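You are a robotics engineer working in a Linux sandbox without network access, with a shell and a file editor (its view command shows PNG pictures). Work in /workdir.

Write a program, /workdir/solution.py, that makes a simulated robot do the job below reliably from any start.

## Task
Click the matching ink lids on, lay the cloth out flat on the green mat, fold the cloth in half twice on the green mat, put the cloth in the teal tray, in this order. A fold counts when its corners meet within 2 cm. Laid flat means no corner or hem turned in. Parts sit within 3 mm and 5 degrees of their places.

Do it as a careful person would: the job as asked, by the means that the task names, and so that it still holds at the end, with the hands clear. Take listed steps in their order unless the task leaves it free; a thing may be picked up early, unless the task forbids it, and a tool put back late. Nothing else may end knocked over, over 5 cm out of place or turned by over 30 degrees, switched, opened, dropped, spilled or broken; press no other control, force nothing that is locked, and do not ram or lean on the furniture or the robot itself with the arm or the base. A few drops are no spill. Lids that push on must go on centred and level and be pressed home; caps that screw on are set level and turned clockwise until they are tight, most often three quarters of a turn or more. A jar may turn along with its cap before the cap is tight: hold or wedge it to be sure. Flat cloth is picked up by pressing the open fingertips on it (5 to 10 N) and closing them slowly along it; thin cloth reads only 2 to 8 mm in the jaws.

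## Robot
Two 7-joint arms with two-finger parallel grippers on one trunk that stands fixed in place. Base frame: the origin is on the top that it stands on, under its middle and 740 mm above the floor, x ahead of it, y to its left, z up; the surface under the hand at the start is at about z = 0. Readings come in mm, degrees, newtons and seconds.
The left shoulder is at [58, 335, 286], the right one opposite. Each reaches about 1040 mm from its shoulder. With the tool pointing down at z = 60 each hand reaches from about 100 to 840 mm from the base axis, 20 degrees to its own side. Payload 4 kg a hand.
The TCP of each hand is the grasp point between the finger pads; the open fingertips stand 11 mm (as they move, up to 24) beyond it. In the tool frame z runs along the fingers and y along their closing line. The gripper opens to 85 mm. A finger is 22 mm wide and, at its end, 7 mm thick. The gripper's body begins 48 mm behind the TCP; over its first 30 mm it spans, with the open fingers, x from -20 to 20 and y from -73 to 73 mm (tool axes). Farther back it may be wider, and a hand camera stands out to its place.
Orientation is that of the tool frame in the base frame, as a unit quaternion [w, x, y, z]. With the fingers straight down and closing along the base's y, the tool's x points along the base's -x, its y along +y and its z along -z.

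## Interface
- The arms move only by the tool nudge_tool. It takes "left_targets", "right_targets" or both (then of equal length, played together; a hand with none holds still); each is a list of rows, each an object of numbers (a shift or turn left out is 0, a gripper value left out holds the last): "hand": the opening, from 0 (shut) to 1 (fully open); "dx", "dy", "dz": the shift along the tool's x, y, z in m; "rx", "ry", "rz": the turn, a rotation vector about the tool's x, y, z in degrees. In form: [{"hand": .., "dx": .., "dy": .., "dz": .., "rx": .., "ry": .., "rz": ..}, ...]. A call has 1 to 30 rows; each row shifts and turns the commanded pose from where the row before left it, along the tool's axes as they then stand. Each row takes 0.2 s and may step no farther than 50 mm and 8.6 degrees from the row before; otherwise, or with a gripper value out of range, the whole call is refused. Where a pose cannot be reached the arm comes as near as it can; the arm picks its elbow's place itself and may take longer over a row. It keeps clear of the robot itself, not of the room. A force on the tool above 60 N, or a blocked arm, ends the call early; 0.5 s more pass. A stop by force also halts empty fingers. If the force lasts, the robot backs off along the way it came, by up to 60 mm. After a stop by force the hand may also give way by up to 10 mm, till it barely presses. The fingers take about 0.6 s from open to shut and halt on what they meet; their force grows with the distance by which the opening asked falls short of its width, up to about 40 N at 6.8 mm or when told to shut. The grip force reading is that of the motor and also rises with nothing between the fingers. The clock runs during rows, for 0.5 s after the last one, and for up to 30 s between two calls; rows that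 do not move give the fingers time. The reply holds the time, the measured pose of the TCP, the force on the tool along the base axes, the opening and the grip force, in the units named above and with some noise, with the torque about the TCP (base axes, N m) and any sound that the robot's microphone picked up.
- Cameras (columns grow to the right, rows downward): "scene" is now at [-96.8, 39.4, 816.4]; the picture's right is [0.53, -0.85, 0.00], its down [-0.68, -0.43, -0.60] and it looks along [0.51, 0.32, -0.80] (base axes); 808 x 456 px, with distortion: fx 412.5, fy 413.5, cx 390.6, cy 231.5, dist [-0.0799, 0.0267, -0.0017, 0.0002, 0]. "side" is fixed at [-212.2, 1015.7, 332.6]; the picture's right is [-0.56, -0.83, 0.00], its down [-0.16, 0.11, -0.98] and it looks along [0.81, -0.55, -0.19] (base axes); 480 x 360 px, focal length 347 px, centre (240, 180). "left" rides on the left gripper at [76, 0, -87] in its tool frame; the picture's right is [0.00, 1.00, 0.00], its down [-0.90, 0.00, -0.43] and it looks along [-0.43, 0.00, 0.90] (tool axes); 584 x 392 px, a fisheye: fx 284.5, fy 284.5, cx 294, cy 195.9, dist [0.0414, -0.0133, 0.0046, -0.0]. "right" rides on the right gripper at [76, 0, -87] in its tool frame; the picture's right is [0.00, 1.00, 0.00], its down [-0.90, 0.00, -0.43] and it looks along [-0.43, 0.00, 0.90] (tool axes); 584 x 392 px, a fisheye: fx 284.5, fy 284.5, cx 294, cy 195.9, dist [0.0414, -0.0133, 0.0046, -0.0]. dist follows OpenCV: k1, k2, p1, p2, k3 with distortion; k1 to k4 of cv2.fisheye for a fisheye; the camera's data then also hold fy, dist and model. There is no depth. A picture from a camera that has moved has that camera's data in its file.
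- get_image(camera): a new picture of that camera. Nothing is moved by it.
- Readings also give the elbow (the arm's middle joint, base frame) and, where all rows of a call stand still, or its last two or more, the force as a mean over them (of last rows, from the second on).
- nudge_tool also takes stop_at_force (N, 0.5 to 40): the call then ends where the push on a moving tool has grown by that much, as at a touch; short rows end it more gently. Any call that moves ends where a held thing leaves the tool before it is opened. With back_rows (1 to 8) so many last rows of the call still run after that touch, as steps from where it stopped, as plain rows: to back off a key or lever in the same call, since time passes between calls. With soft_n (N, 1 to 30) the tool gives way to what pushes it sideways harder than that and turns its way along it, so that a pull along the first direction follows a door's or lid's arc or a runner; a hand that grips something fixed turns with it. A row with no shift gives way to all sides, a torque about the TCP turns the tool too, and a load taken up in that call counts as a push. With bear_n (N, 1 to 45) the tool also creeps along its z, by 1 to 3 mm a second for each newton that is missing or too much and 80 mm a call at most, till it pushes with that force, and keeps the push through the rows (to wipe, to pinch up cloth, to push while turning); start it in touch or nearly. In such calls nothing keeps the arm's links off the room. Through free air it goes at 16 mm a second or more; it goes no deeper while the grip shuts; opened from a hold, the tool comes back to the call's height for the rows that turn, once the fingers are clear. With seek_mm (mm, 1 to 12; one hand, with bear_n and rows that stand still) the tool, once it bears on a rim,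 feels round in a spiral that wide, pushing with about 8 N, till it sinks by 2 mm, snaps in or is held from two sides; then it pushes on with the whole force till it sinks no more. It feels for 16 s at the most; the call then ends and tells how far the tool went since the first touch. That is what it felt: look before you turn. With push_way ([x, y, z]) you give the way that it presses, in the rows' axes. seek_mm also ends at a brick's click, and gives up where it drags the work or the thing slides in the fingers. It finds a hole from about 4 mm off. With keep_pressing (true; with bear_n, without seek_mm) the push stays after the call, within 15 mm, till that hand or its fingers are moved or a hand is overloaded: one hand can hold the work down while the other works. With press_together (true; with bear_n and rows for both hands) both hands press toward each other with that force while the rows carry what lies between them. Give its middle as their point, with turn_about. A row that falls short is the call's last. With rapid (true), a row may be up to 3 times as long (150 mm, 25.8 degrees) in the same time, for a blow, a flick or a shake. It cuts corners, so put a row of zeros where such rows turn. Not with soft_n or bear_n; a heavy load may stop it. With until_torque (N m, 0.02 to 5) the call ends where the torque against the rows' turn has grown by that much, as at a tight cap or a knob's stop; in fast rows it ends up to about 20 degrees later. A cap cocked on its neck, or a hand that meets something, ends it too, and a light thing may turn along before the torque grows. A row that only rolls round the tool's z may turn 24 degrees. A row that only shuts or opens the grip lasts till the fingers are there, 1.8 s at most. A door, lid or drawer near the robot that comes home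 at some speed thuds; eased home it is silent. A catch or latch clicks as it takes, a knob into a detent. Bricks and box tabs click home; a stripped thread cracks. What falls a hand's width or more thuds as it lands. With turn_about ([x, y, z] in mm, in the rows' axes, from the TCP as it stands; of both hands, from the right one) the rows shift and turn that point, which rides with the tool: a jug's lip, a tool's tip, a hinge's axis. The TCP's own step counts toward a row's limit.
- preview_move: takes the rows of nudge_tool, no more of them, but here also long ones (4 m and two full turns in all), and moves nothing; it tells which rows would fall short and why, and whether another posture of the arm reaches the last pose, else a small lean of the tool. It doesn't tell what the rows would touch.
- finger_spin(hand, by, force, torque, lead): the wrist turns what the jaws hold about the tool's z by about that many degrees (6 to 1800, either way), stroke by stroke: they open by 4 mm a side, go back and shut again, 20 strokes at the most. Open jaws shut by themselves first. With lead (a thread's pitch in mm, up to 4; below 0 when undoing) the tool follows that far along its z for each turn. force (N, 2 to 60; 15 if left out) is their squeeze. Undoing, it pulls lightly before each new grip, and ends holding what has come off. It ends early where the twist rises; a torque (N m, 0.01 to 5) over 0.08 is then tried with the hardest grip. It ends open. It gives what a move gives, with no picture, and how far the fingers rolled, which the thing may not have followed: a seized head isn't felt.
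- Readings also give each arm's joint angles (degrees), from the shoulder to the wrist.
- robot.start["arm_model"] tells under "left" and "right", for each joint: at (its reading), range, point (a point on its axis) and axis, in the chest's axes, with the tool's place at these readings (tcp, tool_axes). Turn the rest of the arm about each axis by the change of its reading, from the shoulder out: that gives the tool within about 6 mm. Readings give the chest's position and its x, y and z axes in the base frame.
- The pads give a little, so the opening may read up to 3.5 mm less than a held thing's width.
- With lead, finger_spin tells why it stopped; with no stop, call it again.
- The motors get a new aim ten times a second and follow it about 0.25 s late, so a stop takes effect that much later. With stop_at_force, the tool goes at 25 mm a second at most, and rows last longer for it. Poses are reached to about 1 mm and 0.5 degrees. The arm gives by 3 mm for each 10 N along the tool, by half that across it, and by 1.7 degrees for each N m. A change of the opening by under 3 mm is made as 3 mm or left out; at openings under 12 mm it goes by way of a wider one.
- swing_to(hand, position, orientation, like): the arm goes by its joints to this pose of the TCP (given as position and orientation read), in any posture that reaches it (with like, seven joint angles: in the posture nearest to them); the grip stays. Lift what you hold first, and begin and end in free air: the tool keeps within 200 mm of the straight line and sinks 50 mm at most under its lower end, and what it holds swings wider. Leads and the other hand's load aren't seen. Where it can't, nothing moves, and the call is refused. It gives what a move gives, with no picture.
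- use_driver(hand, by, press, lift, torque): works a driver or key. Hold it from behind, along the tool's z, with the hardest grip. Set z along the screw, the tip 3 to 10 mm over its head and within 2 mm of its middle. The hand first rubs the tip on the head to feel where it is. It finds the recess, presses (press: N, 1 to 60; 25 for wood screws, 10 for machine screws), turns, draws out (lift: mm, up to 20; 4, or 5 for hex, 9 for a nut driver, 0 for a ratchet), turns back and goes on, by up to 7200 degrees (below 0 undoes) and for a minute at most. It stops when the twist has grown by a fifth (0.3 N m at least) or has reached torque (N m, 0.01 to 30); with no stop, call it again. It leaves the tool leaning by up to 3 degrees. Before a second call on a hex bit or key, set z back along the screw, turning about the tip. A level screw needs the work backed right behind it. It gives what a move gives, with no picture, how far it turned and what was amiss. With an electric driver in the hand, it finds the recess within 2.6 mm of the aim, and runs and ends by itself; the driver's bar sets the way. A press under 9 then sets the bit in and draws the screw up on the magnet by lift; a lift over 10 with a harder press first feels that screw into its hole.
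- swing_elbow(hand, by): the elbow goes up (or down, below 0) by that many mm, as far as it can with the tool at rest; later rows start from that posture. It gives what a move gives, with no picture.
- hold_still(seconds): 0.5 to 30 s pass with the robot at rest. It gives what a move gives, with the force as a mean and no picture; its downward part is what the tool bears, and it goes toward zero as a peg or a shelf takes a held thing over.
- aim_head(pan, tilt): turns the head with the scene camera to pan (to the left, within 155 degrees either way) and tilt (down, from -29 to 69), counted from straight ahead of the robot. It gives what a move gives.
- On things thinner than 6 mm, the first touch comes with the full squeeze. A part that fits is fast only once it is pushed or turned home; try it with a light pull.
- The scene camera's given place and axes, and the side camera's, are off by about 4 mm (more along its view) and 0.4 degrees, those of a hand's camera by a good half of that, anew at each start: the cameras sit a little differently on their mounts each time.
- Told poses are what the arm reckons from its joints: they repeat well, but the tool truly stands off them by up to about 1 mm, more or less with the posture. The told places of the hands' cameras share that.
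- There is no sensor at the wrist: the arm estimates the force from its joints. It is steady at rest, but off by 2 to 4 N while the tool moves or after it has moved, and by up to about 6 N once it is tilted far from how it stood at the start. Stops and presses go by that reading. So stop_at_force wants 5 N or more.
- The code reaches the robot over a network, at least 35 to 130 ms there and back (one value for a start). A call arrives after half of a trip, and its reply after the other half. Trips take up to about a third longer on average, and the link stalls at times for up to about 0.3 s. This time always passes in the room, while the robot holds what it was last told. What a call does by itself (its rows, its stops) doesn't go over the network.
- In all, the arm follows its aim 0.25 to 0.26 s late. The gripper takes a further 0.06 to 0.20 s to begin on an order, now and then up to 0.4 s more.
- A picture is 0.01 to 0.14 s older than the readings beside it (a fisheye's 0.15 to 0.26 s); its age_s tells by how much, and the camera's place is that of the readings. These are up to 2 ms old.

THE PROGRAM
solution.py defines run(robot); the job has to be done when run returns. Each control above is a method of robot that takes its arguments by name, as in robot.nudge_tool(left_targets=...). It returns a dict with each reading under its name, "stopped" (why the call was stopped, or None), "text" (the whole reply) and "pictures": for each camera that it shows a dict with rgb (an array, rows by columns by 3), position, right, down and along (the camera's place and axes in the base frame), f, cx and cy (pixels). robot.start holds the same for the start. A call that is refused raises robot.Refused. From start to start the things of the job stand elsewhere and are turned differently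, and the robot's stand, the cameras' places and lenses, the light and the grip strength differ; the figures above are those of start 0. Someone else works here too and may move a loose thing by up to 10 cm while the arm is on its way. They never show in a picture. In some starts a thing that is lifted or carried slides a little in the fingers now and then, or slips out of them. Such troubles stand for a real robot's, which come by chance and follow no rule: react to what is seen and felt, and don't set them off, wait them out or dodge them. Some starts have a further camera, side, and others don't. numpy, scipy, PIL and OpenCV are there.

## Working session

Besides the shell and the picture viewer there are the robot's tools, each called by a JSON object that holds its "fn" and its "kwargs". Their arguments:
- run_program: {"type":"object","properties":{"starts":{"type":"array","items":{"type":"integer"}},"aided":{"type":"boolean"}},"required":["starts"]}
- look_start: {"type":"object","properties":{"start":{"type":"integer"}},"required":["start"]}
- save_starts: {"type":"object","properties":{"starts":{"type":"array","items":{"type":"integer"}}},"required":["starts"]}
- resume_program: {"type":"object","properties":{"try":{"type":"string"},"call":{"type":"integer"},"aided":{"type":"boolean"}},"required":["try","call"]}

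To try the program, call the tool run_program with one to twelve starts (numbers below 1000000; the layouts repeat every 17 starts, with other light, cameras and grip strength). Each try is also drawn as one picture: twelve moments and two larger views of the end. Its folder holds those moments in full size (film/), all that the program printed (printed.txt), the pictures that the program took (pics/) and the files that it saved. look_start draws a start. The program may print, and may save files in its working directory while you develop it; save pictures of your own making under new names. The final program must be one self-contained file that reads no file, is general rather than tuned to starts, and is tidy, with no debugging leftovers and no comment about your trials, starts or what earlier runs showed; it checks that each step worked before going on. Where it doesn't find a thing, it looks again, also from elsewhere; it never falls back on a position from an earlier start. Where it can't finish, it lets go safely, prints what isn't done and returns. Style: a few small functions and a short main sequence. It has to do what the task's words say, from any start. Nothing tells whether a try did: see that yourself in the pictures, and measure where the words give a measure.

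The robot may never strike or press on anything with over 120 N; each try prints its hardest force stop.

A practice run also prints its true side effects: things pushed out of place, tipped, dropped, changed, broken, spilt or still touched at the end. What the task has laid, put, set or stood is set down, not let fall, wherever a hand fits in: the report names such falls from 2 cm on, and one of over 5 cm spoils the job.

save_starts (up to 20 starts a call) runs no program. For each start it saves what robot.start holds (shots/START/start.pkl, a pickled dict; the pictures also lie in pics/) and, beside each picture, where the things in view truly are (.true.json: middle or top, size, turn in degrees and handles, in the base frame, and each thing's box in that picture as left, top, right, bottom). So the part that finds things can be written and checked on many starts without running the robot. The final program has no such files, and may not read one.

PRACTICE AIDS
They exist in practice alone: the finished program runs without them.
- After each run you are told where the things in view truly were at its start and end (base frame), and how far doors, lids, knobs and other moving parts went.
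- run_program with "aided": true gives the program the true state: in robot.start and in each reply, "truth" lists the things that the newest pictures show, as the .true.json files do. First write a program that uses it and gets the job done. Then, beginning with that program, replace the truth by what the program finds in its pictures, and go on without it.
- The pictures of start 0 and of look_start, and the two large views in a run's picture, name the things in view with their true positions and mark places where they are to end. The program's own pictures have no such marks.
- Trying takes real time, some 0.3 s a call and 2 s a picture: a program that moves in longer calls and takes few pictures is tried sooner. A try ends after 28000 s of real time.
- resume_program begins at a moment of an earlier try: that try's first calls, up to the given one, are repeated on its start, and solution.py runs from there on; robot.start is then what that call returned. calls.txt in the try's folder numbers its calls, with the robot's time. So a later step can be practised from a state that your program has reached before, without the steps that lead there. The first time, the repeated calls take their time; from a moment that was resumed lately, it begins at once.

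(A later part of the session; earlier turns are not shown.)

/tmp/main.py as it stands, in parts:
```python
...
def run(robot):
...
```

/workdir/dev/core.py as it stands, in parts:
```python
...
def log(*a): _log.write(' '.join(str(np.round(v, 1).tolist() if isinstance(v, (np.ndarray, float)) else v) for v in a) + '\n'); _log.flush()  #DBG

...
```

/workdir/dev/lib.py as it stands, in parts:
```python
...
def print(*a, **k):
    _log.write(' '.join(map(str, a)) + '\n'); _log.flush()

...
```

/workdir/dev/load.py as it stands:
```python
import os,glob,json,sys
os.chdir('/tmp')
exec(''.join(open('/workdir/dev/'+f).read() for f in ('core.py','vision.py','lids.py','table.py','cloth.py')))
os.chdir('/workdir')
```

```bash
cd /workdir; python3 dev/seq.py 130_59 230 246 360 && cp /tmp/a.png /tmp/a1.png; python3 - <<'E'
import subprocess,cv2,numpy as np
rows=[]
for r,lo,hi in (('130_59',225,246),('130_63',125,143),('130_63',300,318),('130_63',405,423),('130_64',207,225)):
    subprocess.run(['python3','dev/seq.py',r,str(lo),str(hi),'360'])
    im=cv2.imread('/tmp/a.png'); rows.append(im[:360,:720])
rows.append(rows[0]*0)
cv2.imwrite('/tmp/b.png',np.vstack([np.hstack(rows[i:i+2]) for i in (0,2,4)]))
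E
for x in "58 210" "58 225" "58 227" "58 244" "67 222" "67 133" "65 102" "68 96" "58 78" "59 94" "57 85"; do set -- $x; echo == $x; grep -B3 -A1 "^\[$2\]" runs/130_start$1/log.txt | cut -c1-430; done
```

```text
== 58 210
[208] t=412.4 l n=8 p=[681.5, 614.8, 30.4, -6.7, 0.6, -11.4] F=[-1.9, -0.5, 0.5] w=4.4 gf=27.7 ['stops so far: 1, the hardest at 60 N']
[209] t=413.4 l n=2 p=[681.8, 613.4, 28.5, -6.7, 0.3, -11.4] F=[-4.2, 2.1, 3.4] w=4.4 gf=28.0 ['stops so far: 1, the hardest at 60 N']
GRIP 4.4
[210] t=415.6 l n=30 p=[689.4, 665.1, 52.3, -6.9, 1.0, 0.6] F=[-1.1, -4.6, 0.4] w=4.4 gf=27.6 ['stops so far: 2, the hardest at 60 N', 'stopped in row 8 (left hand): the force on the tool passed its limit at 60 N (the readings are from after the stop); the commanded pose is now the measured one']
   resync left [-248.4, -53.6, 15.4, 65.7, 8.8, -50.9]
== 58 225
[223] t=431.2 l n=6 p=[687.4, 692.8, 36.1, -12.9, -0.6, 2.4] F=[-0.7, -0.6, 0.7] w=46.4 gf=0.1 ['stops so far: 2, the hardest at 60 N']
[224] t=432.4 l n=3 p=[687.3, 693.2, 27.5, -13.0, -0.4, 2.3] F=[-4.9, -1.9, 11.2] w=47.2 gf=1.5 ['stops so far: 2, the hardest at 60 N']
NOTE [-4.9, -1.9, 11.2] [687.5, 692.3, 20.0, -12.9, 0.0, 2.0]
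[225] t=435.6 l n=8 p=[684.9, 670.4, 33.2, -13.0, -0.4, -0.8] F=[-4.0, -5.1, 4.8] w=4.4 gf=27.4 ['stops so far: 3, the hardest at 60 N', 'stopped in row 8 (left hand): the force on the tool passed its limit at 60 N (the readings are from after the stop); the commanded pose is now the measured one']
   resync left [2.2, -1.1, 7.0, -0.1, -0.4, 1.2]
== 58 227
   resync left [2.2, -1.1, 7.0, -0.1, -0.4, 1.2]
[226] t=436.5 l n=2 p=[684.1, 671.6, 32.1, -12.9, -0.4, -1.2] F=[-0.6, 2.7, 1.2] w=4.4 gf=27.4 ['stops so far: 3, the hardest at 60 N']
GRIP 4.4
[227] t=437.7 l n=30 p=[681.8, 672.0, 43.4, -13.0, 0.2, -1.4] F=[0.8, -5.2, 3.1] w=4.0 gf=29.3 ['stops so far: 4, the hardest at 60 N', 'stopped in row 3 (left hand): the force on the tool passed its limit at 60 N (the readings are from after the stop); the commanded pose is now the measured one']
   resync left [-256.5, -47.2, 5.9, 62.2, 11.1, -52.5]
== 58 244
[242] t=457.2 l n=8 p=[679.5, 674.6, 29.3, -11.6, 0.2, -2.4] F=[-0.2, -0.2, 2.3] w=4.4 gf=27.6 ['stops so far: 4, the hardest at 60 N']
[243] t=458.2 l n=2 p=[679.4, 674.8, 29.2, -11.5, 0.4, -2.4] F=[-0.5, 0.1, 3.0] w=4.4 gf=28.2 ['stops so far: 4, the hardest at 60 N']
GRIP 4.4
[244] t=459.2 l n=30 p=[674.4, 674.4, 32.5, -11.4, -0.7, -2.3] F=[-1.1, 1.3, -0.1] w=4.4 gf=27.7 ['stops so far: 5, the hardest at 60 N', 'stopped in row 2 (left hand): the force on the tool passed its limit at 60 N (the readings are from after the stop); the commanded pose is now the measured one']
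   resync left [-263.9, -44.8, -5.0, 64.2, 10.8, -53.3]
== 67 222
[220] t=404.8 l n=8 p=[624.7, 654.1, 29.4, -3.0, 0.1, -18.0] F=[2.6, 0.9, 3.4] w=4.4 gf=24.5 ['stops so far: 1']
[221] t=405.8 l n=2 p=[624.7, 654.1, 29.4, -3.0, 0.1, -18.0] F=[2.5, 0.8, 3.4] w=4.4 gf=24.4 ['stops so far: 1']
GRIP 4.4
[222] t=410.8 l n=30 p=[731.5, 775.6, 74.5, -41.0, 4.4, 17.0] F=[0.7, 0.8, -1.2] w=4.4 gf=24.9 ['stops so far: 2, the hardest at 60 N', 'stopped in row 22 (left hand): the force on the tool passed its limit at 60 N (the readings are from after the stop); the commanded pose is now the measured one']
   resync left [-170.9, 20.3, 35.8, 32.9, 15.3, -29.0]
== 67 133
   resync right [-0.0, 1.1, 2.5, 0.2, 0.2, -0.2]
[132] t=229.4 r n=3 p=[518.8, 499.1, 27.2, 61.2, 50.5, -0.2] F=[-0.7, -0.7, 0.1] w=0.0 gf=19.7 l n=3 p=[661.4, 648.1, 28.8, 27.4, 0.3, 0.2] F=[-0.9, -1.5, 6.6] w=0.0 gf=20.3 
   resync right [0.1, 0.6, 3.8, 0.1, 0.5, -0.2]
[133] t=233.7 r n=16 p=[420.0, 591.5, 39.9, 69.8, 67.8, 1.0] F=[0.7, 0.4, -5.0] w=0.0 gf=18.9 l n=16 p=[553.1, 748.2, 26.6, 39.6, 0.2, -0.2] F=[1.4, -1.2, 2.8] w=0.0 gf=20.5 ['stops so far: 1', 'stopped in row 16 (right hand): the arm was blocked (hand on something outside); the commanded pose is now the measured one']
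   resync right [9.3, -1.9, 24.5, 0.6, -4.2, 1.0]
== 65 102
PEEK hang [[95, -258, 68], [-166, -268, 70], [-153, -245, 323], [100, -244, 346]] pairs [262.0, 254.0] all 384 open 0.1
[100] ELBOW left [-36.2, -33.0, 69.2] [-33.7, 4.8, 69.9] [-36.3, -31.0, 69.4] [14.5, 53.0, 31.0, 28.1, 1.0, 75.6, -45.5] torque: [0.05, 0.19, 0.53] right_grip_width: 2.9 right_finger_force: 24.8 right_joint angles: [33.3, 52.2, -9.0, 29.3, -9.8, 63.9, 27.8] right_elbow: [341.0, -152.1, 543.8] chest position: [0.0, -0.0, 285.9] chest axes: [[1.0, 0.0, 0.0], [0.0, 1.0, 0.0], [0.0, 0.0, 1.0]] head pan, tilt: [20.7, 53.3]
[101] t=178.2 r n=20 p=[382.3, 502.8, 41.9, 62.8, 36.6, -0.2] F=[7.6, 7.5, -1.4] w=2.9 gf=24.9 l n=20 p=[542.2, 675.7, 34.8, 44.9, 14.4, 0.0] F=[-7.9, -8.2, 0.0] w=2.9 gf=24.3 
[102] t=179.4 r n=2 p=[383.2, 506.2, 30.6, 62.5, 37.3, 0.0] F=[2.9, 4.0, 0.0] w=2.9 gf=24.6 l n=2 p=[542.2, 676.3, 29.0, 44.9, 14.6, -0.1] F=[-4.3, -3.4, 1.8] w=2.9 gf=24.4 ['stops so far: 1, the hardest at 60 N', 'stopped in row 2 (right hand): the force on the tool passed its limit at 60 N (the readings are from after the stop); the commanded pose is now the measured one']
   resync right [3.8, 3.6, 16.7, -0.5, 1.3, 0.0]
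== 68 96
[95] t=155.2 r n=20 p=[736.5, 214.2, 348.5, 62.3, 49.1, 0.1] F=[-0.2, -0.4, -0.6] w=2.8 gf=8.5 l n=20 p=[880.1, 393.4, 347.7, 44.8, 49.6, -0.1] F=[-0.2, -1.8, 1.6] w=2.4 gf=41.9 ['left hand out of reach, approached as far as the arm can: row 20 (row 20: the arm would meet the other arm; short by 24.0 mm and 4.0 degrees)']
   resync right [-0.8, 1.6, -0.5, -0.2, 0.1, 0.1]
   resync left [-15.8, 17.0, -0.5, 0.3, -3.4, -0.1]
[96] t=156.5 r n=6 p=[737.4, 212.9, 349.1, 62.3, 48.4, 0.2] F=[-0.5, 0.1, -0.2] w=2.8 gf=8.7 l n=6 p=[884.5, 389.0, 348.0, 44.6, 50.2, -0.3] F=[0.0, -1.8, 1.9] w=2.4 gf=41.8 ['stops so far: 1', 'stopped in row 4 (left hand): the arm was blocked (arm near the other arm); the commanded pose is now the measured one']
   resync right [0.7, 0.8, -0.1, -0.2, 0.4, 0.2]
== 58 78
[76] t=116.9 r n=2 p=[520.3, 135.2, 26.8, 37.1, 1.2, 0.1] F=[-1.4, 1.2, 19.2] w=7.6 gf=13.8 l n=2 p=[446.4, 235.2, 26.4, 81.9, -0.1, -1.0] F=[1.6, 0.3, 15.7] w=6.4 gf=22.7 
GRIP [(7.6, np.float64(0.0)), (6.4, np.float64(0.0))]
[77] t=118.5 r n=5 p=[528.0, 116.1, 153.8, 37.0, 0.2, -0.1] F=[1.0, -1.2, 1.8] w=4.0 gf=27.8 l n=5 p=[431.1, 250.2, 154.1, 81.9, 0.2, 0.1] F=[-1.9, 0.7, -0.7] w=6.0 gf=20.8 
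[78] t=121.0 r n=11 p=[643.9, 119.5, 350.3, 45.1, 21.7, 0.1] F=[-0.9, -1.6, -2.8] w=4.0 gf=28.0 l n=11 p=[529.3, 244.9, 350.1, 89.7, 0.1, 0.7] F=[-1.3, 0.9, 0.1] w=5.6 gf=21.2 ['stops so far: 1, the hardest at 60 N', 'stopped in row 10 (left hand): the force on the tool passed its limit at 60 N (the readings are from after the stop); the commanded pose is now the measured one']
   resync right [-56.0, -55.4, -0.7, 0.1, -13.3, 0.1]
== 59 94
[93] t=135.9 r n=10 p=[687.9, 190.0, 347.1, 45.9, 35.2, 0.1] F=[-15.0, 16.8, -4.2] w=3.2 gf=35.1 l n=10 p=[592.0, 306.6, 349.6, 88.8, -1.3, -1.5] F=[16.2, -18.4, 4.0] w=2.9 gf=36.0 
   resync right [-10.2, 8.8, -3.8, 0.9, -0.8, 0.1]
   resync left [4.1, -4.8, 0.6, -1.2, -1.3, -1.5]
[94] t=137.4 r n=14 p=[693.4, 186.1, 346.6, 46.3, 35.4, -0.1] F=[0.7, -1.6, -0.6] w=2.9 gf=36.2 l n=14 p=[586.5, 309.8, 350.6, 89.3, -1.9, -1.7] F=[-2.3, 0.3, -3.2] w=0.0 gf=29.0 ['stops so far: 1, the hardest at 60 N', 'stopped in row 5 (left hand): the force on the tool passed its limit at 60 N (the readings are from after the stop); the commanded pose is now the measured one']
   resync right [-32.7, 33.4, -4.2, 1.3, -1.6, -0.1]
== 57 85
PEEK hang [[-153, -328, 170], [-182, -287, 302], [-218, -57, 333], [-185, -88, 96]] pairs [141.0, 241.0] all 323 open 0.2
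[83] t=136.8 r n=17 p=[514.0, -69.0, 38.9, 44.8, 0.3, 0.4] F=[-11.3, 10.1, 5.8] w=4.4 gf=21.9 l n=17 p=[340.5, 106.2, 38.7, 90.6, -0.7, -1.0] F=[10.3, -9.2, -0.8] w=2.3 gf=21.8 
[84] t=137.9 r n=2 p=[519.7, -70.8, 32.8, 44.7, 0.7, 0.2] F=[-9.0, 5.5, 29.4] w=7.2 gf=22.0 l n=2 p=[342.0, 107.0, 28.3, 90.8, -1.1, -1.2] F=[9.5, -3.9, 18.2] w=2.3 gf=21.8 
[85] t=140.7 r n=1 p=[521.3, -73.3, 27.0, 44.1, 0.6, -0.1] F=[-2.1, 0.5, 2.4] w=18.5 gf=0.2 l n=1 p=[337.7, 107.8, 26.4, 90.6, -0.9, -0.9] F=[-0.7, -0.1, 1.9] w=18.5 gf=0.3 ['stops so far: 1, the hardest at 60 N', 'stopped in row 1 (right hand): the force on the tool passed its limit at 60 N (the readings are from after the stop); the commanded pose is now the measured one']
   resync right [7.5, -3.3, 11.4, -1.3, 0.6, -0.1]
```

View /tmp/b.png

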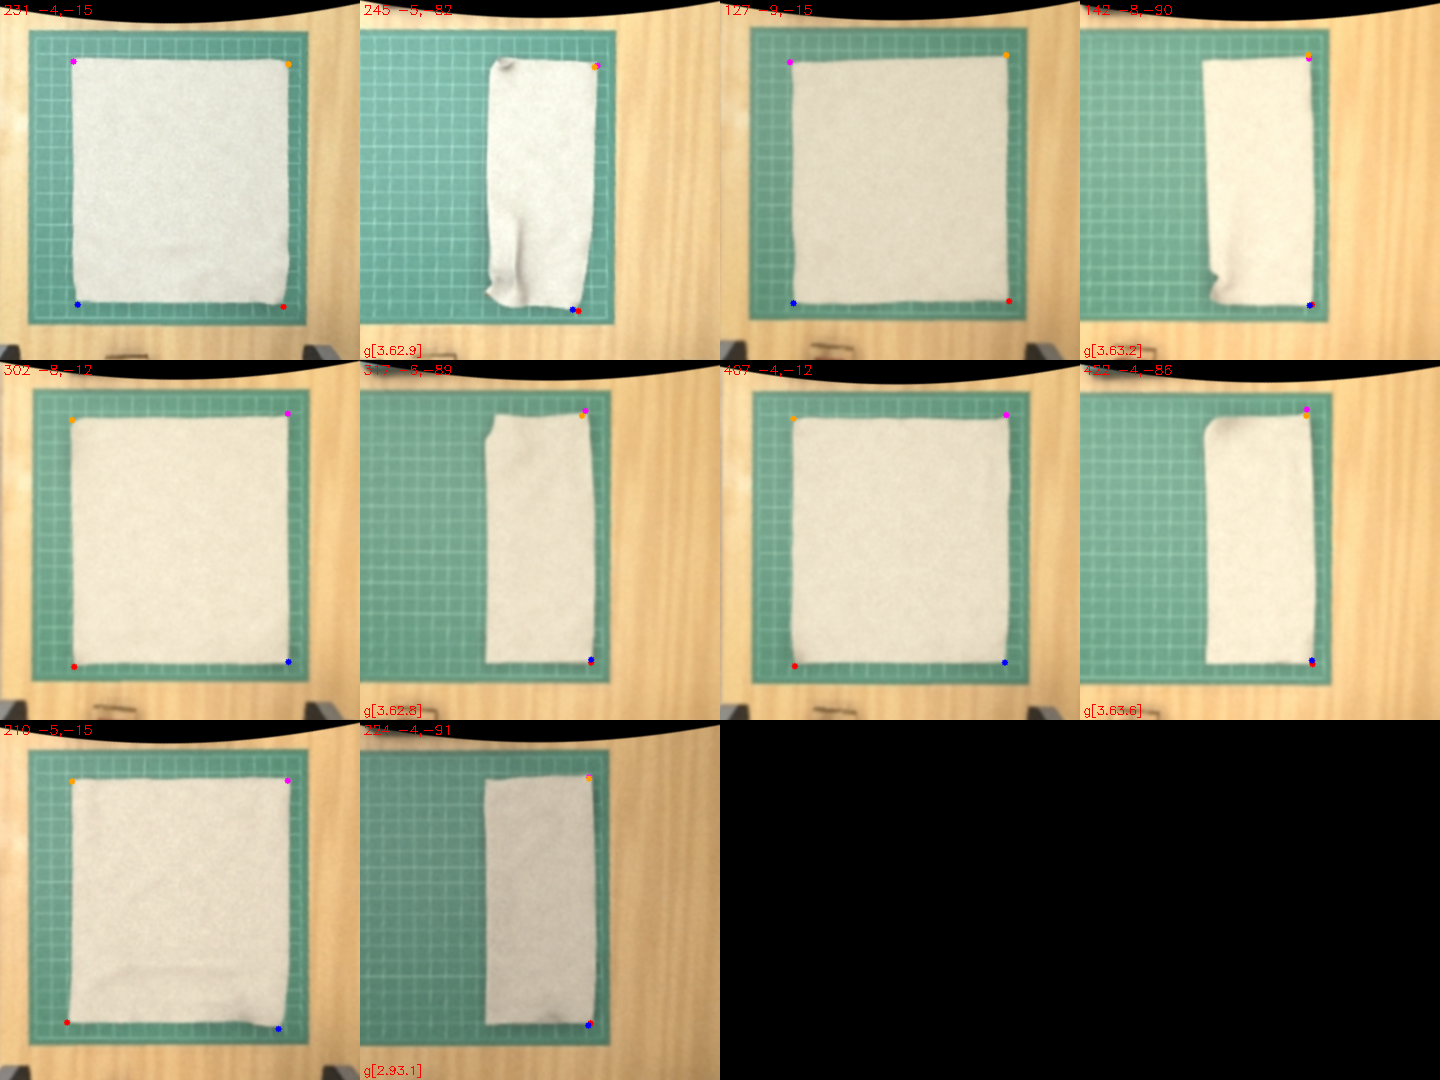

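```bash
cd /workdir; ls runs/130_start58 | head -80 | tr '\n' ' '; echo; sed -n '/^\[198\]/,/^\[265\]/p' runs/130_start58/log.txt | grep -v resync | cut -c1-200 | head -60; python3 - <<'E'
import pickle,glob,numpy as np,cv2
for s,ns in ((58,(200,215,232,249)),(67,(212,227,243))):
    for f in sorted(glob.glob(f'runs/130_start{s}/look*_left.pkl')):
        n=int(f.split('look')[1][:3])
        if n>195:
            pic,truth,rd=pickle.load(open(f,'rb'))
            print(s,n,rd['left_joint angles'],rd['left_elbow'],truth.get('teal tray',{}).get('top'),truth.get('teal tray',{}).get('turn'))
    print({k:(v.get('top') or v.get('middle'),v.get('size')) for k,v in truth.items()})
E
```

```text
calls.txt film film.png log.txt look002_left.pkl look004_left.pkl look006_scene.pkl look009_left.pkl look011_left.pkl look017_left.pkl look025_scene.pkl look028_left.pkl look030_left.pkl look036_left.pkl look044_scene.pkl look047_left.pkl look053_left.pkl look061_scene.pkl look063_left.pkl look072_left.pkl look080_side.pkl look088_left.pkl look096_side.pkl look105_left.pkl look113_side.pkl look123_left.pkl look129_left.pkl look135_left.pkl look141_left.pkl look147_left.pkl look157_left.pkl look164_side.pkl look169_left.pkl look180_left.pkl look186_side.pkl look188_side.pkl look191_side.pkl look197_left.pkl look198_side.pkl look200_left.pkl look202_left.pkl look204_left.pkl look214_left.pkl look215_side.pkl look217_left.pkl look219_left.pkl look221_left.pkl look231_left.pkl look232_side.pkl look234_left.pkl look236_left.pkl look238_left.pkl look248_left.pkl look249_side.pkl look251_left.pkl look253_left.pkl look255_left.pkl look266_left.pkl look267_side.pkl look269_left.pkl pics printed.txt solution.py 
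[198] picture side [[664.0, 437.0, 6.0], [665.0, 439.0, 11.0], [667.0, 436.0, 13.0], [663.0, 438.0, 3.0]] 0.3 28.0
VERDICT beyond [5.0, 0.0] [19.399999618530273, 56.599998474121094]
VERDICT [138.5, 158.0] [132.6, 156.0, 124.1, 158.1] [-5.9, -2.0, -14.4, 0.1] 12.1 1.3 25.1 rumpled 0
[199] t=401.0 l n=7 p=[763.9, 586.2, 337.9, 45.2, 28.5, 0.2] F=[-2.2, 0.4, 1.4] w=84.8 gf=0.1 r n=7 p=[329.9, -199.8, 244.0, 20.0, 0.3, -0.3] F=[0.5, -0.6, 1.8] w=85.2 gf=0.1 ['stops so far: 1, the ha
[200] picture left [[664.0, 437.0, 6.0], [665.0, 439.0, 11.0], [667.0, 436.0, 13.0], [663.0, 438.0, 3.0]] 0.3 28.0
   green [884.2, 733.2] 45.0 [203.6, 222.0]
[201] t=402.4 l n=3 p=[759.0, 608.0, 338.5, 45.3, 28.5, 0.2] F=[-2.3, 0.5, 0.5] w=84.8 gf=0.1 r n=3 p=[329.9, -199.8, 244.0, 20.1, 0.3, -0.3] F=[0.4, -0.5, 1.8] w=85.2 gf=0.1 ['stops so far: 1, the ha
[202] picture left [[664.0, 437.0, 6.0], [665.0, 439.0, 11.0], [667.0, 436.0, 13.0], [663.0, 438.0, 3.0]] 0.3 28.0
   green [883.7, 733.7] 45.0 [203.6, 222.0]
[203] t=404.4 l n=7 p=[628.0, 490.2, 250.4, 45.3, 10.4, 0.1] F=[-3.9, -0.8, 0.8] w=84.8 gf=0.1 r n=7 p=[329.9, -199.8, 244.0, 20.1, 0.3, -0.3] F=[0.5, -0.6, 1.8] w=85.2 gf=0.1 ['stops so far: 1, the h
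[204] picture left [[664.0, 437.0, 6.0], [665.0, 439.0, 11.0], [667.0, 436.0, 13.0], [663.0, 438.0, 3.0]] 0.3 28.0
   cloth [22.5, 30.6] 25 True [[-53.0, -36.7], [101.9, -30.3], [102.9, 93.7], [-55.1, 96.9]]
[205] t=407.2 l n=9 p=[683.7, 633.0, 64.7, -6.8, 0.4, -4.7] F=[-1.1, -1.5, -0.3] w=46.0 gf=0.1 ['stops so far: 1, the hardest at 60 N']
[206] t=408.9 l n=6 p=[683.7, 632.2, 37.5, -6.8, 0.3, -4.7] F=[-0.4, -0.8, 1.7] w=46.0 gf=0.0 ['stops so far: 1, the hardest at 60 N']
[207] t=410.1 l n=3 p=[684.5, 631.9, 25.7, -6.9, 0.5, -4.7] F=[-1.9, -0.6, 4.6] w=46.4 gf=1.4 ['stops so far: 1, the hardest at 60 N']
NOTE [-1.9, -0.6, 4.6] [683.2, 631.7, 21.5, -6.9, 0.0, -5.0]
[208] t=412.4 l n=8 p=[681.5, 614.8, 30.4, -6.7, 0.6, -11.4] F=[-1.9, -0.5, 0.5] w=4.4 gf=27.7 ['stops so far: 1, the hardest at 60 N']
[209] t=413.4 l n=2 p=[681.8, 613.4, 28.5, -6.7, 0.3, -11.4] F=[-4.2, 2.1, 3.4] w=4.4 gf=28.0 ['stops so far: 1, the hardest at 60 N']
GRIP 4.4
[210] t=415.6 l n=30 p=[689.4, 665.1, 52.3, -6.9, 1.0, 0.6] F=[-1.1, -4.6, 0.4] w=4.4 gf=27.6 ['stops so far: 2, the hardest at 60 N', 'stopped in row 8 (left hand): the force on the tool passed its l
[211] t=416.8 l n=1 p=[688.5, 665.8, 53.7, -6.7, 0.5, 0.9] F=[-1.8, -0.6, -0.7] w=20.0 gf=0.0 ['stops so far: 2, the hardest at 60 N']
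[212] t=418.8 l n=7 p=[686.5, 670.9, 140.8, -6.7, 0.5, 0.9] F=[-1.2, -1.2, 1.4] w=20.0 gf=0.0 ['stops so far: 2, the hardest at 60 N']
[213] t=421.2 l n=9 p=[635.4, 556.8, 281.4, 45.2, 10.0, 0.3] F=[-2.8, 0.6, 0.6] w=85.2 gf=0.1 r n=9 p=[330.0, -199.7, 243.9, 20.0, 0.3, -0.3] F=[0.8, -0.4, 2.2] w=85.2 gf=0.0 ['stops so far: 2, the ha
[214] picture left [[648.0, 504.0, 6.0], [649.0, 505.0, 10.0], [650.0, 503.0, 12.0], [647.0, 505.0, 3.0]] 0.2 28.0
   cloth [65.8, 80.4] 25 True [[-17.3, 24.0], [129.1, 2.8], [150.3, 134.3], [-0.3, 155.5]]
STAGE TRAY [[-18, 23, 6], [-16, 23, 10], [-17, 21, 12], [-18, 25, 3]] pairs [3.0, 3.0] all 10 open 0.2
[215] picture side [[648.0, 504.0, 6.0], [649.0, 505.0, 10.0], [650.0, 503.0, 12.0], [647.0, 505.0, 3.0]] 0.2 28.0
NOTE tray 227.8
NOTE size [-2.3, -3.9]
[216] t=423.3 l n=6 p=[764.8, 585.6, 336.5, 44.6, 27.8, 0.9] F=[-1.1, -0.5, 1.5] w=85.2 gf=0.0 r n=6 p=[330.0, -199.7, 244.0, 20.0, 0.3, -0.3] F=[0.9, -0.4, 2.3] w=85.2 gf=0.2 ['stops so far: 2, the h
[217] picture left [[648.0, 504.0, 6.0], [649.0, 505.0, 10.0], [650.0, 503.0, 12.0], [647.0, 505.0, 3.0]] 0.2 28.0
   green [883.7, 732.7] 45.0 [205.1, 222.0]
[218] t=424.6 l n=3 p=[758.9, 606.7, 336.6, 44.7, 27.8, 0.9] F=[-0.9, 0.6, 0.9] w=85.2 gf=0.1 r n=3 p=[330.0, -199.8, 244.0, 20.0, 0.3, -0.3] F=[0.9, -0.4, 2.3] w=85.2 gf=0.1 ['stops so far: 2, the ha
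[219] picture left [[648.0, 504.0, 6.0], [649.0, 505.0, 10.0], [650.0, 503.0, 12.0], [647.0, 505.0, 3.0]] 0.2 28.0
   green [884.2, 734.2] 45.0 [203.6, 222.0]
[220] t=426.5 l n=6 p=[622.4, 557.9, 251.0, 44.9, 10.1, 0.5] F=[-1.7, -0.6, 1.1] w=85.2 gf=0.1 r n=6 p=[330.0, -199.6, 244.0, 20.1, 0.3, -0.3] F=[0.9, -0.3, 2.3] w=85.2 gf=0.1 ['stops so far: 2, the h
[221] picture left [[648.0, 504.0, 6.0], [649.0, 505.0, 10.0], [650.0, 503.0, 12.0], [647.0, 505.0, 3.0]] 0.2 28.0
   cloth [65.7, 80.6] 25 True [[-16.9, 23.1], [130.5, 3.0], [151.7, 134.5], [-2.1, 154.7]]
[222] t=429.4 l n=10 p=[685.8, 693.1, 62.9, -12.8, -0.7, 3.4] F=[-1.0, 0.5, 1.8] w=46.4 gf=0.1 ['stops so far: 2, the hardest at 60 N']
[223] t=431.2 l n=6 p=[687.4, 692.8, 36.1, -12.9, -0.6, 2.4] F=[-0.7, -0.6, 0.7] w=46.4 gf=0.1 ['stops so far: 2, the hardest at 60 N']
[224] t=432.4 l n=3 p=[687.3, 693.2, 27.5, -13.0, -0.4, 2.3] F=[-4.9, -1.9, 11.2] w=47.2 gf=1.5 ['stops so far: 2, the hardest at 60 N']
NOTE [-4.9, -1.9, 11.2] [687.5, 692.3, 20.0, -12.9, 0.0, 2.0]
[225] t=435.6 l n=8 p=[684.9, 670.4, 33.2, -13.0, -0.4, -0.8] F=[-4.0, -5.1, 4.8] w=4.4 gf=27.4 ['stops so far: 3, the hardest at 60 N', 'stopped in row 8 (left hand): the force on the tool passed its
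[226] t=436.5 l n=2 p=[684.1, 671.6, 32.1, -12.9, -0.4, -1.2] F=[-0.6, 2.7, 1.2] w=4.4 gf=27.4 ['stops so far: 3, the hardest at 60 N']
GRIP 4.4
[227] t=437.7 l n=30 p=[681.8, 672.0, 43.4, -13.0, 0.2, -1.4] F=[0.8, -5.2, 3.1] w=4.0 gf=29.3 ['stops so far: 4, the hardest at 60 N', 'stopped in row 3 (left hand): the force on the tool passed its 
[228] t=439.0 l n=1 p=[682.6, 672.3, 46.2, -12.9, 0.2, -0.9] F=[-3.0, -1.1, 0.2] w=20.0 gf=0.0 ['stops so far: 4, the hardest at 60 N']
[229] t=441.0 l n=7 p=[675.5, 674.5, 134.2, -13.0, 0.3, -0.9] F=[-0.6, -0.4, -1.9] w=20.0 gf=0.0 ['stops so far: 4, the hardest at 60 N']
[230] t=443.6 l n=10 p=[614.4, 559.2, 280.5, 45.2, 10.6, 0.1] F=[-2.7, -0.1, 0.7] w=85.2 gf=0.0 r n=10 p=[330.0, -199.7, 243.9, 20.0, 0.3, -0.3] F=[1.1, 0.4, 0.2] w=85.2 gf=0.1 ['stops so far: 4, the 
[231] picture left [[650.0, 511.0, 6.0], [650.0, 512.0, 10.0], [651.0, 509.0, 12.0], [649.0, 511.0, 3.0]] 0.2 29.0
   cloth [68.5, 86.8] 24 True [[-11.6, 26.2], [135.9, 12.4], [149.7, 142.9], [0.1, 158.8]]
STAGE TRAY [[-11, 27, 6], [-11, 28, 10], [-12, 25, 12], [-12, 28, 3]] pairs [3.0, 4.0] all 9 open 0.2
[232] picture side [[650.0, 511.0, 6.0], [650.0, 512.0, 10.0], [651.0, 509.0, 12.0], [649.0, 511.0, 3.0]] 0.2 29.0
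NOTE tray 222.8
NOTE size [-1.6, -5.7]
[233] t=445.6 l n=6 p=[764.8, 586.2, 338.1, 45.0, 28.5, 0.1] F=[-3.1, 0.3, -0.6] w=85.2 gf=0.1 r n=6 p=[330.0, -199.7, 243.9, 20.0, 0.3, -0.3] F=[1.1, 0.3, 0.2] w=85.2 gf=0.0 ['stops so far: 4, the ha
[234] picture left [[650.0, 511.0, 6.0], [650.0, 512.0, 10.0], [651.0, 509.0, 12.0], [649.0, 511.0, 3.0]] 0.2 29.0
   green [884.2, 733.2] 45.0 [203.6, 222.0]
[235] t=446.9 l n=3 p=[758.7, 607.5, 339.1, 45.0, 28.5, 0.1] F=[-1.2, 0.1, -0.4] w=85.2 gf=0.0 r n=3 p=[330.1, -199.6, 244.0, 20.1, 0.3, -0.3] F=[1.2, 0.3, 0.2] w=85.2 gf=0.0 ['stops so far: 4, the ha
[236] picture left [[650.0, 511.0, 6.0], [650.0, 512.0, 10.0], [651.0, 509.0, 12.0], [649.0, 511.0, 3.0]] 0.2 29.0
58 197 [-0.2, 35.5, 24.1, 73.9, -10.2, 63.7, -22.3] [306.9, 337.0, 627.0] None None
58 200 [-6.1, 47.5, 27.0, 37.1, -8.3, 72.0, -24.1] [369.9, 369.0, 568.0] None None
58 202 [-8.4, 47.7, 26.5, 36.6, -8.8, 71.9, -22.2] [369.1, 382.0, 566.9] None None
58 204 [-0.3, 35.3, 23.3, 70.5, -9.2, 67.3, -23.8] [304.9, 336.9, 627.9] None None
58 214 [-10.2, 38.2, 19.5, 58.6, -8.4, 75.6, -19.0] [316.9, 382.0, 615.0] None None
58 217 [-7.5, 48.2, 22.9, 35.1, -4.8, 73.6, -25.1] [372.1, 376.9, 565.0] None None
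58 219 [-9.7, 48.1, 22.4, 35.1, -5.2, 73.2, -23.2] [368.9, 389.0, 564.9] None None
58 221 [-10.3, 37.1, 18.5, 66.2, -7.5, 69.0, -18.5] [310.1, 381.0, 620.0] None None
58 231 [-11.7, 34.6, 16.5, 64.9, -5.7, 71.7, -19.3] [293.9, 384.0, 631.2] None None
58 234 [-8.3, 47.1, 19.8, 36.8, -2.2, 71.8, -26.1] [366.0, 379.9, 571.0] None None
58 236 [-10.5, 47.0, 19.3, 36.8, -2.7, 71.4, -24.1] [363.0, 392.1, 571.0] None None
58 238 [-12.7, 36.5, 15.4, 67.1, -5.7, 67.4, -18.8] [304.0, 391.0, 623.2] None None
58 248 [-14.2, 34.4, 13.4, 64.4, -4.5, 72.6, -19.2] [290.0, 393.9, 631.9] None None
58 251 [-9.6, 47.6, 17.1, 35.3, -0.6, 73.2, -26.6] [366.3, 387.1, 568.1] None None
58 253 [-11.7, 47.5, 16.6, 35.5, -1.2, 72.6, -24.6] [364.0, 399.0, 568.9] None None
58 255 [-14.3, 36.3, 12.8, 66.9, -4.5, 68.2, -19.6] [301.1, 396.9, 623.9] None None
58 266 [-12.0, 56.3, 18.6, 29.1, -4.9, 72.0, -25.0] [402.1, 409.1, 518.1] None None
58 269 [29.6, -2.0, 9.9, 110.7, 10.2, 67.2, -68.4] [51.0, 342.2, 705.9] None None
{'ink pad block': (None, [190.0, 56.0, 25.0]), 'red ink pad lid': (None, [39.0, 39.0, 16.0]), 'green ink pad lid': (None, [39.0, 39.0, 16.0]), 'blue ink pad lid': (None, [39.0, 39.0, 16.0]), 'cloth': (None, None), 'green mat': ([677.0, 500.0, 2.0], [380.0, 360.0]), 'cloth tray': ([885.0, 737.0, 4.0], [204.0, 224.0]), 'teal tray': (None, [210.0, 230.0, 25.0])}
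67 209 [-13.6, 30.0, 8.7, 81.5, -0.3, 59.4, -24.3] [264.0, 385.2, 650.0] None None
67 212 [-16.1, 46.5, 11.7, 36.2, 1.3, 73.8, -22.9] [351.9, 419.9, 575.0] None None
67 214 [-18.6, 47.3, 11.3, 34.4, 0.6, 74.3, -20.8] [351.9, 434.1, 570.0] None None
67 216 [-13.3, 29.0, 9.1, 79.4, -0.4, 62.7, -24.2] [258.0, 382.0, 653.9] None None
67 226 [-28.6, 47.2, 4.6, 40.2, -0.9, 82.9, -13.6] [329.1, 482.9, 570.9] None None
67 229 [-17.1, 46.1, 8.4, 36.7, 4.0, 73.5, -23.7] [349.1, 424.0, 577.1] None None
67 231 [-19.4, 46.9, 8.1, 35.2, 3.3, 73.8, -21.5] [347.9, 438.1, 573.0] None None
67 233 [-30.4, 50.1, 4.6, 39.9, -1.5, 80.3, -11.9] [335.9, 498.0, 554.9] None None
67 243 [-18.5, 54.6, 12.2, 31.3, -1.6, 72.1, -21.2] [384.1, 445.2, 528.1] None None
67 245 [-28.0, 43.7, 9.9, 27.3, -4.1, 93.6, -11.5] [315.1, 471.9, 589.0] None None
67 248 [-15.9, 46.4, 12.7, 36.2, 0.2, 73.7, -22.3] [351.9, 418.9, 575.0] None None
67 250 [-18.5, 47.8, 12.2, 33.5, -0.6, 74.7, -20.2] [354.9, 434.0, 568.0] None None
67 252 [-29.6, 53.2, 8.5, 33.5, -5.1, 83.8, -10.8] [351.0, 500.9, 537.1] None None
67 262 [-29.9, 49.9, 7.2, 34.7, -3.9, 85.8, -10.9] [337.2, 494.9, 556.1] None None
67 265 [-16.2, 46.5, 11.4, 36.0, 1.6, 73.9, -22.8] [353.1, 421.1, 574.0] None None
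67 267 [-18.6, 47.3, 11.0, 34.5, 0.9, 74.3, -20.6] [352.1, 433.9, 571.0] None None
67 269 [-30.5, 56.1, 7.1, 27.4, -4.3, 86.9, -11.1] [358.0, 511.9, 520.0] None None
67 278 [-30.3, 52.4, 6.6, 29.7, -3.2, 88.0, -11.2] [345.9, 503.0, 542.1] None None
{'ink pad block': (None, [190.0, 56.0, 25.0]), 'red ink pad lid': (None, [39.0, 39.0, 16.0]), 'green ink pad lid': (None, [39.0, 39.0, 16.0]), 'blue ink pad lid': (None, [39.0, 39.0, 16.0]), 'cloth': (None, None), 'green mat': ([641.0, 535.0, 2.0], [380.0, 360.0]), 'cloth tray': ([849.0, 772.0, 4.0], [204.0, 224.0]), 'teal tray': (None, [210.0, 230.0, 25.0])}
```

```bash
cd /workdir; python3 - <<'E'
import glob,re
for d in sorted(glob.glob('runs/12[3-9]_start*')+glob.glob('runs/130_start*')):
    try: L=open(d+'/log.txt').read().split('\n')
    except: continue
    out='';first=False
    for l in L:
        if l.startswith('STAGE FLAT'): first=True; out+='\n   '
        elif l.startswith('VERDICT [') and first: out+=l.split(']')[0][9:12]+' '; first=False
        elif l.startswith('STAGE BAD'): out+='BAD '
        elif l.startswith('STAGE STRIP'): out+='s'+(re.search(r'pairs (\[.*?\])',l).group(1).replace('.0','').replace(' ','') if 'pairs' in l else '')+' '
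        elif l.startswith('RUB'): out+='RUB '
        elif l.startswith(('STAGE PACKET','STAGE TRAY')): out+=l.split()[1][0]+(re.search(r'all (\d+)',l).group(1) if 'all' in l else '')+' '
        elif l.startswith('STAGE REJ'): out+='REJ '
        elif l.startswith('STAGE DONE'): out+='DONE '
    if out: print(d[5:],out.replace('\n   ',' | '))
E
```

```text
123_start0  | 277 s[4,6] s[4,7] s[5,8] s[6,9] s[7,9] s[5,7] REJ 
123_start1  | 277 s[4,12] s[4,19] P17 
123_start10  | 277 s[7,9] s[6,22] s[6,24] P21 
123_start11  | 277 s[8,7] s[6,19] P87 REJ 
123_start12  | 316 BAD REJ 
123_start13  | 277 s[3,5] s[2,6] s[3,6] s[3,6] s[11,36] P59 REJ 
123_start4  | 277 s[7,4] s[6,15] s[10,18] s[9,18] s[18,18] s[19,25] P17 REJ  | 316 s[6,10] s[8,15] 
123_start5  | 277 s[7,5] s[5,10] P7 
123_start6  | 277 s[4,7] s[3,4] P31 
123_start8  | 277 s[5,7] s[5,4] s[9,23] P28 REJ 
124_start13 s[3,5] s[3,19] s[3,20] s[3,19] P25 
125_start13 s[3,5] s[2,19] P21 
126_start17  | 277 s[7,7] s[7,5] P17 REJ  | 316 s[2,7] s[3,2] 
126_start18  | 277 s[3,7] s[4,6] P22  | 316 s[17,1] s[17,2] P68 REJ 
126_start19  | 277 s[4,6] s[4,15] P31 
126_start21  | 277 s[4,6] s[3,9] P24 
126_start25  | 277 s[6,6] s[5,5] P16 
126_start26  | 277 s[7,6] 
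126_start27  | 277 s[7,8] s[6,17] P38 
126_start29  | 316 s[51,11] s[37,5] P99 REJ 
126_start30  | 316 BAD REJ 
126_start31  | 277 s[3,15] s[9,34] P36 
126_start32  | 277 s[6,10] s[2,11] P7 
127_start34  | 277 s s P REJ 
127_start35  | 277 s s P T DONE 
127_start36  | 316 s s P REJ  | 316 BAD REJ 
127_start38  | 277 s s P T DONE 
127_start39  | 277 s s P T DONE 
127_start40  | 277 s s P T DONE 
127_start41  | 277 s s P T REJ 
127_start42  | 277 BAD REJ  | 277 s s P T DONE 
127_start44  | 316 s s P REJ 
127_start45  | 277 s s P T DONE 
127_start46  | 277 s s P T DONE 
128_start48  | 277 s[8,16] s[7,32] P13 T13 T13 T13 T13 
128_start49  | 277 s[4,5] s[2,20] P22 T22 T22 T22 T22 
128_start50  | 277 s[11,14] s[11,24] P10 T8 DONE 
128_start51  | 277 s[5,9] s[2,23] P26 REJ 
128_start52  | 277 s[6,9] s[4,10] P16 T16 T16 T16 T16 
128_start53  | 316 s[5,3] s[14,2] P18 T22 T22 T22 T22 
128_start55  | 277 s[4,3] s[3,3] P13 T13 T13 T13 T13 
128_start56  | 277 s[5,5] s[8,22] RUB s[9,21] P20 REJ 
128_start60  | 277 s[4,5] s[3,11] P12 T10 DONE 
128_start61  | 277 s[5,7] s[3,6] P14 T15 DONE 
128_start62  | 277 s[4,2] s[4,8] P13 T13 T13 T13 T13 
130_start57  | 277 s[4,5] s[3,8] P13 T16 DONE 
130_start58  | 277 s[5,6] s[4,10] P11 T10 T9 T9 T13 DONE 
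130_start59  | 316 BAD REJ 
130_start63  | 316 BAD REJ  | 316 BAD REJ  | 316 BAD REJ 
130_start64  | 316 BAD REJ  | 316 s[21,3] s[21,4] s[22,4] s[22,4] P21 REJ  | 
130_start65  | 277 s[2,3] s[2,1] s[3,14] P14 T6 DONE 
130_start66  | 316 s[7,7] s[7,6] s[7,6] s[7,6] s[15,8] RUB s[9,9] s[20,11] RUB s[14,11] REJ 
130_start67  | 277 s[5,14] RUB s[3,5] s[3,18] RUB s[2,16] P12 T13 T12 T13 T9 
130_start68  | 277 s[6,7] s[5,10] P11 T11 DONE 
130_start69  | 277 s[3,8] s[5,14] P8 T8 DONE 
130_start70  | 277 s[6,7] s[5,20] P6 T7 DONE 
130_start72  | 316 s[7,10] s[5,13] P18 T24 DONE 
```

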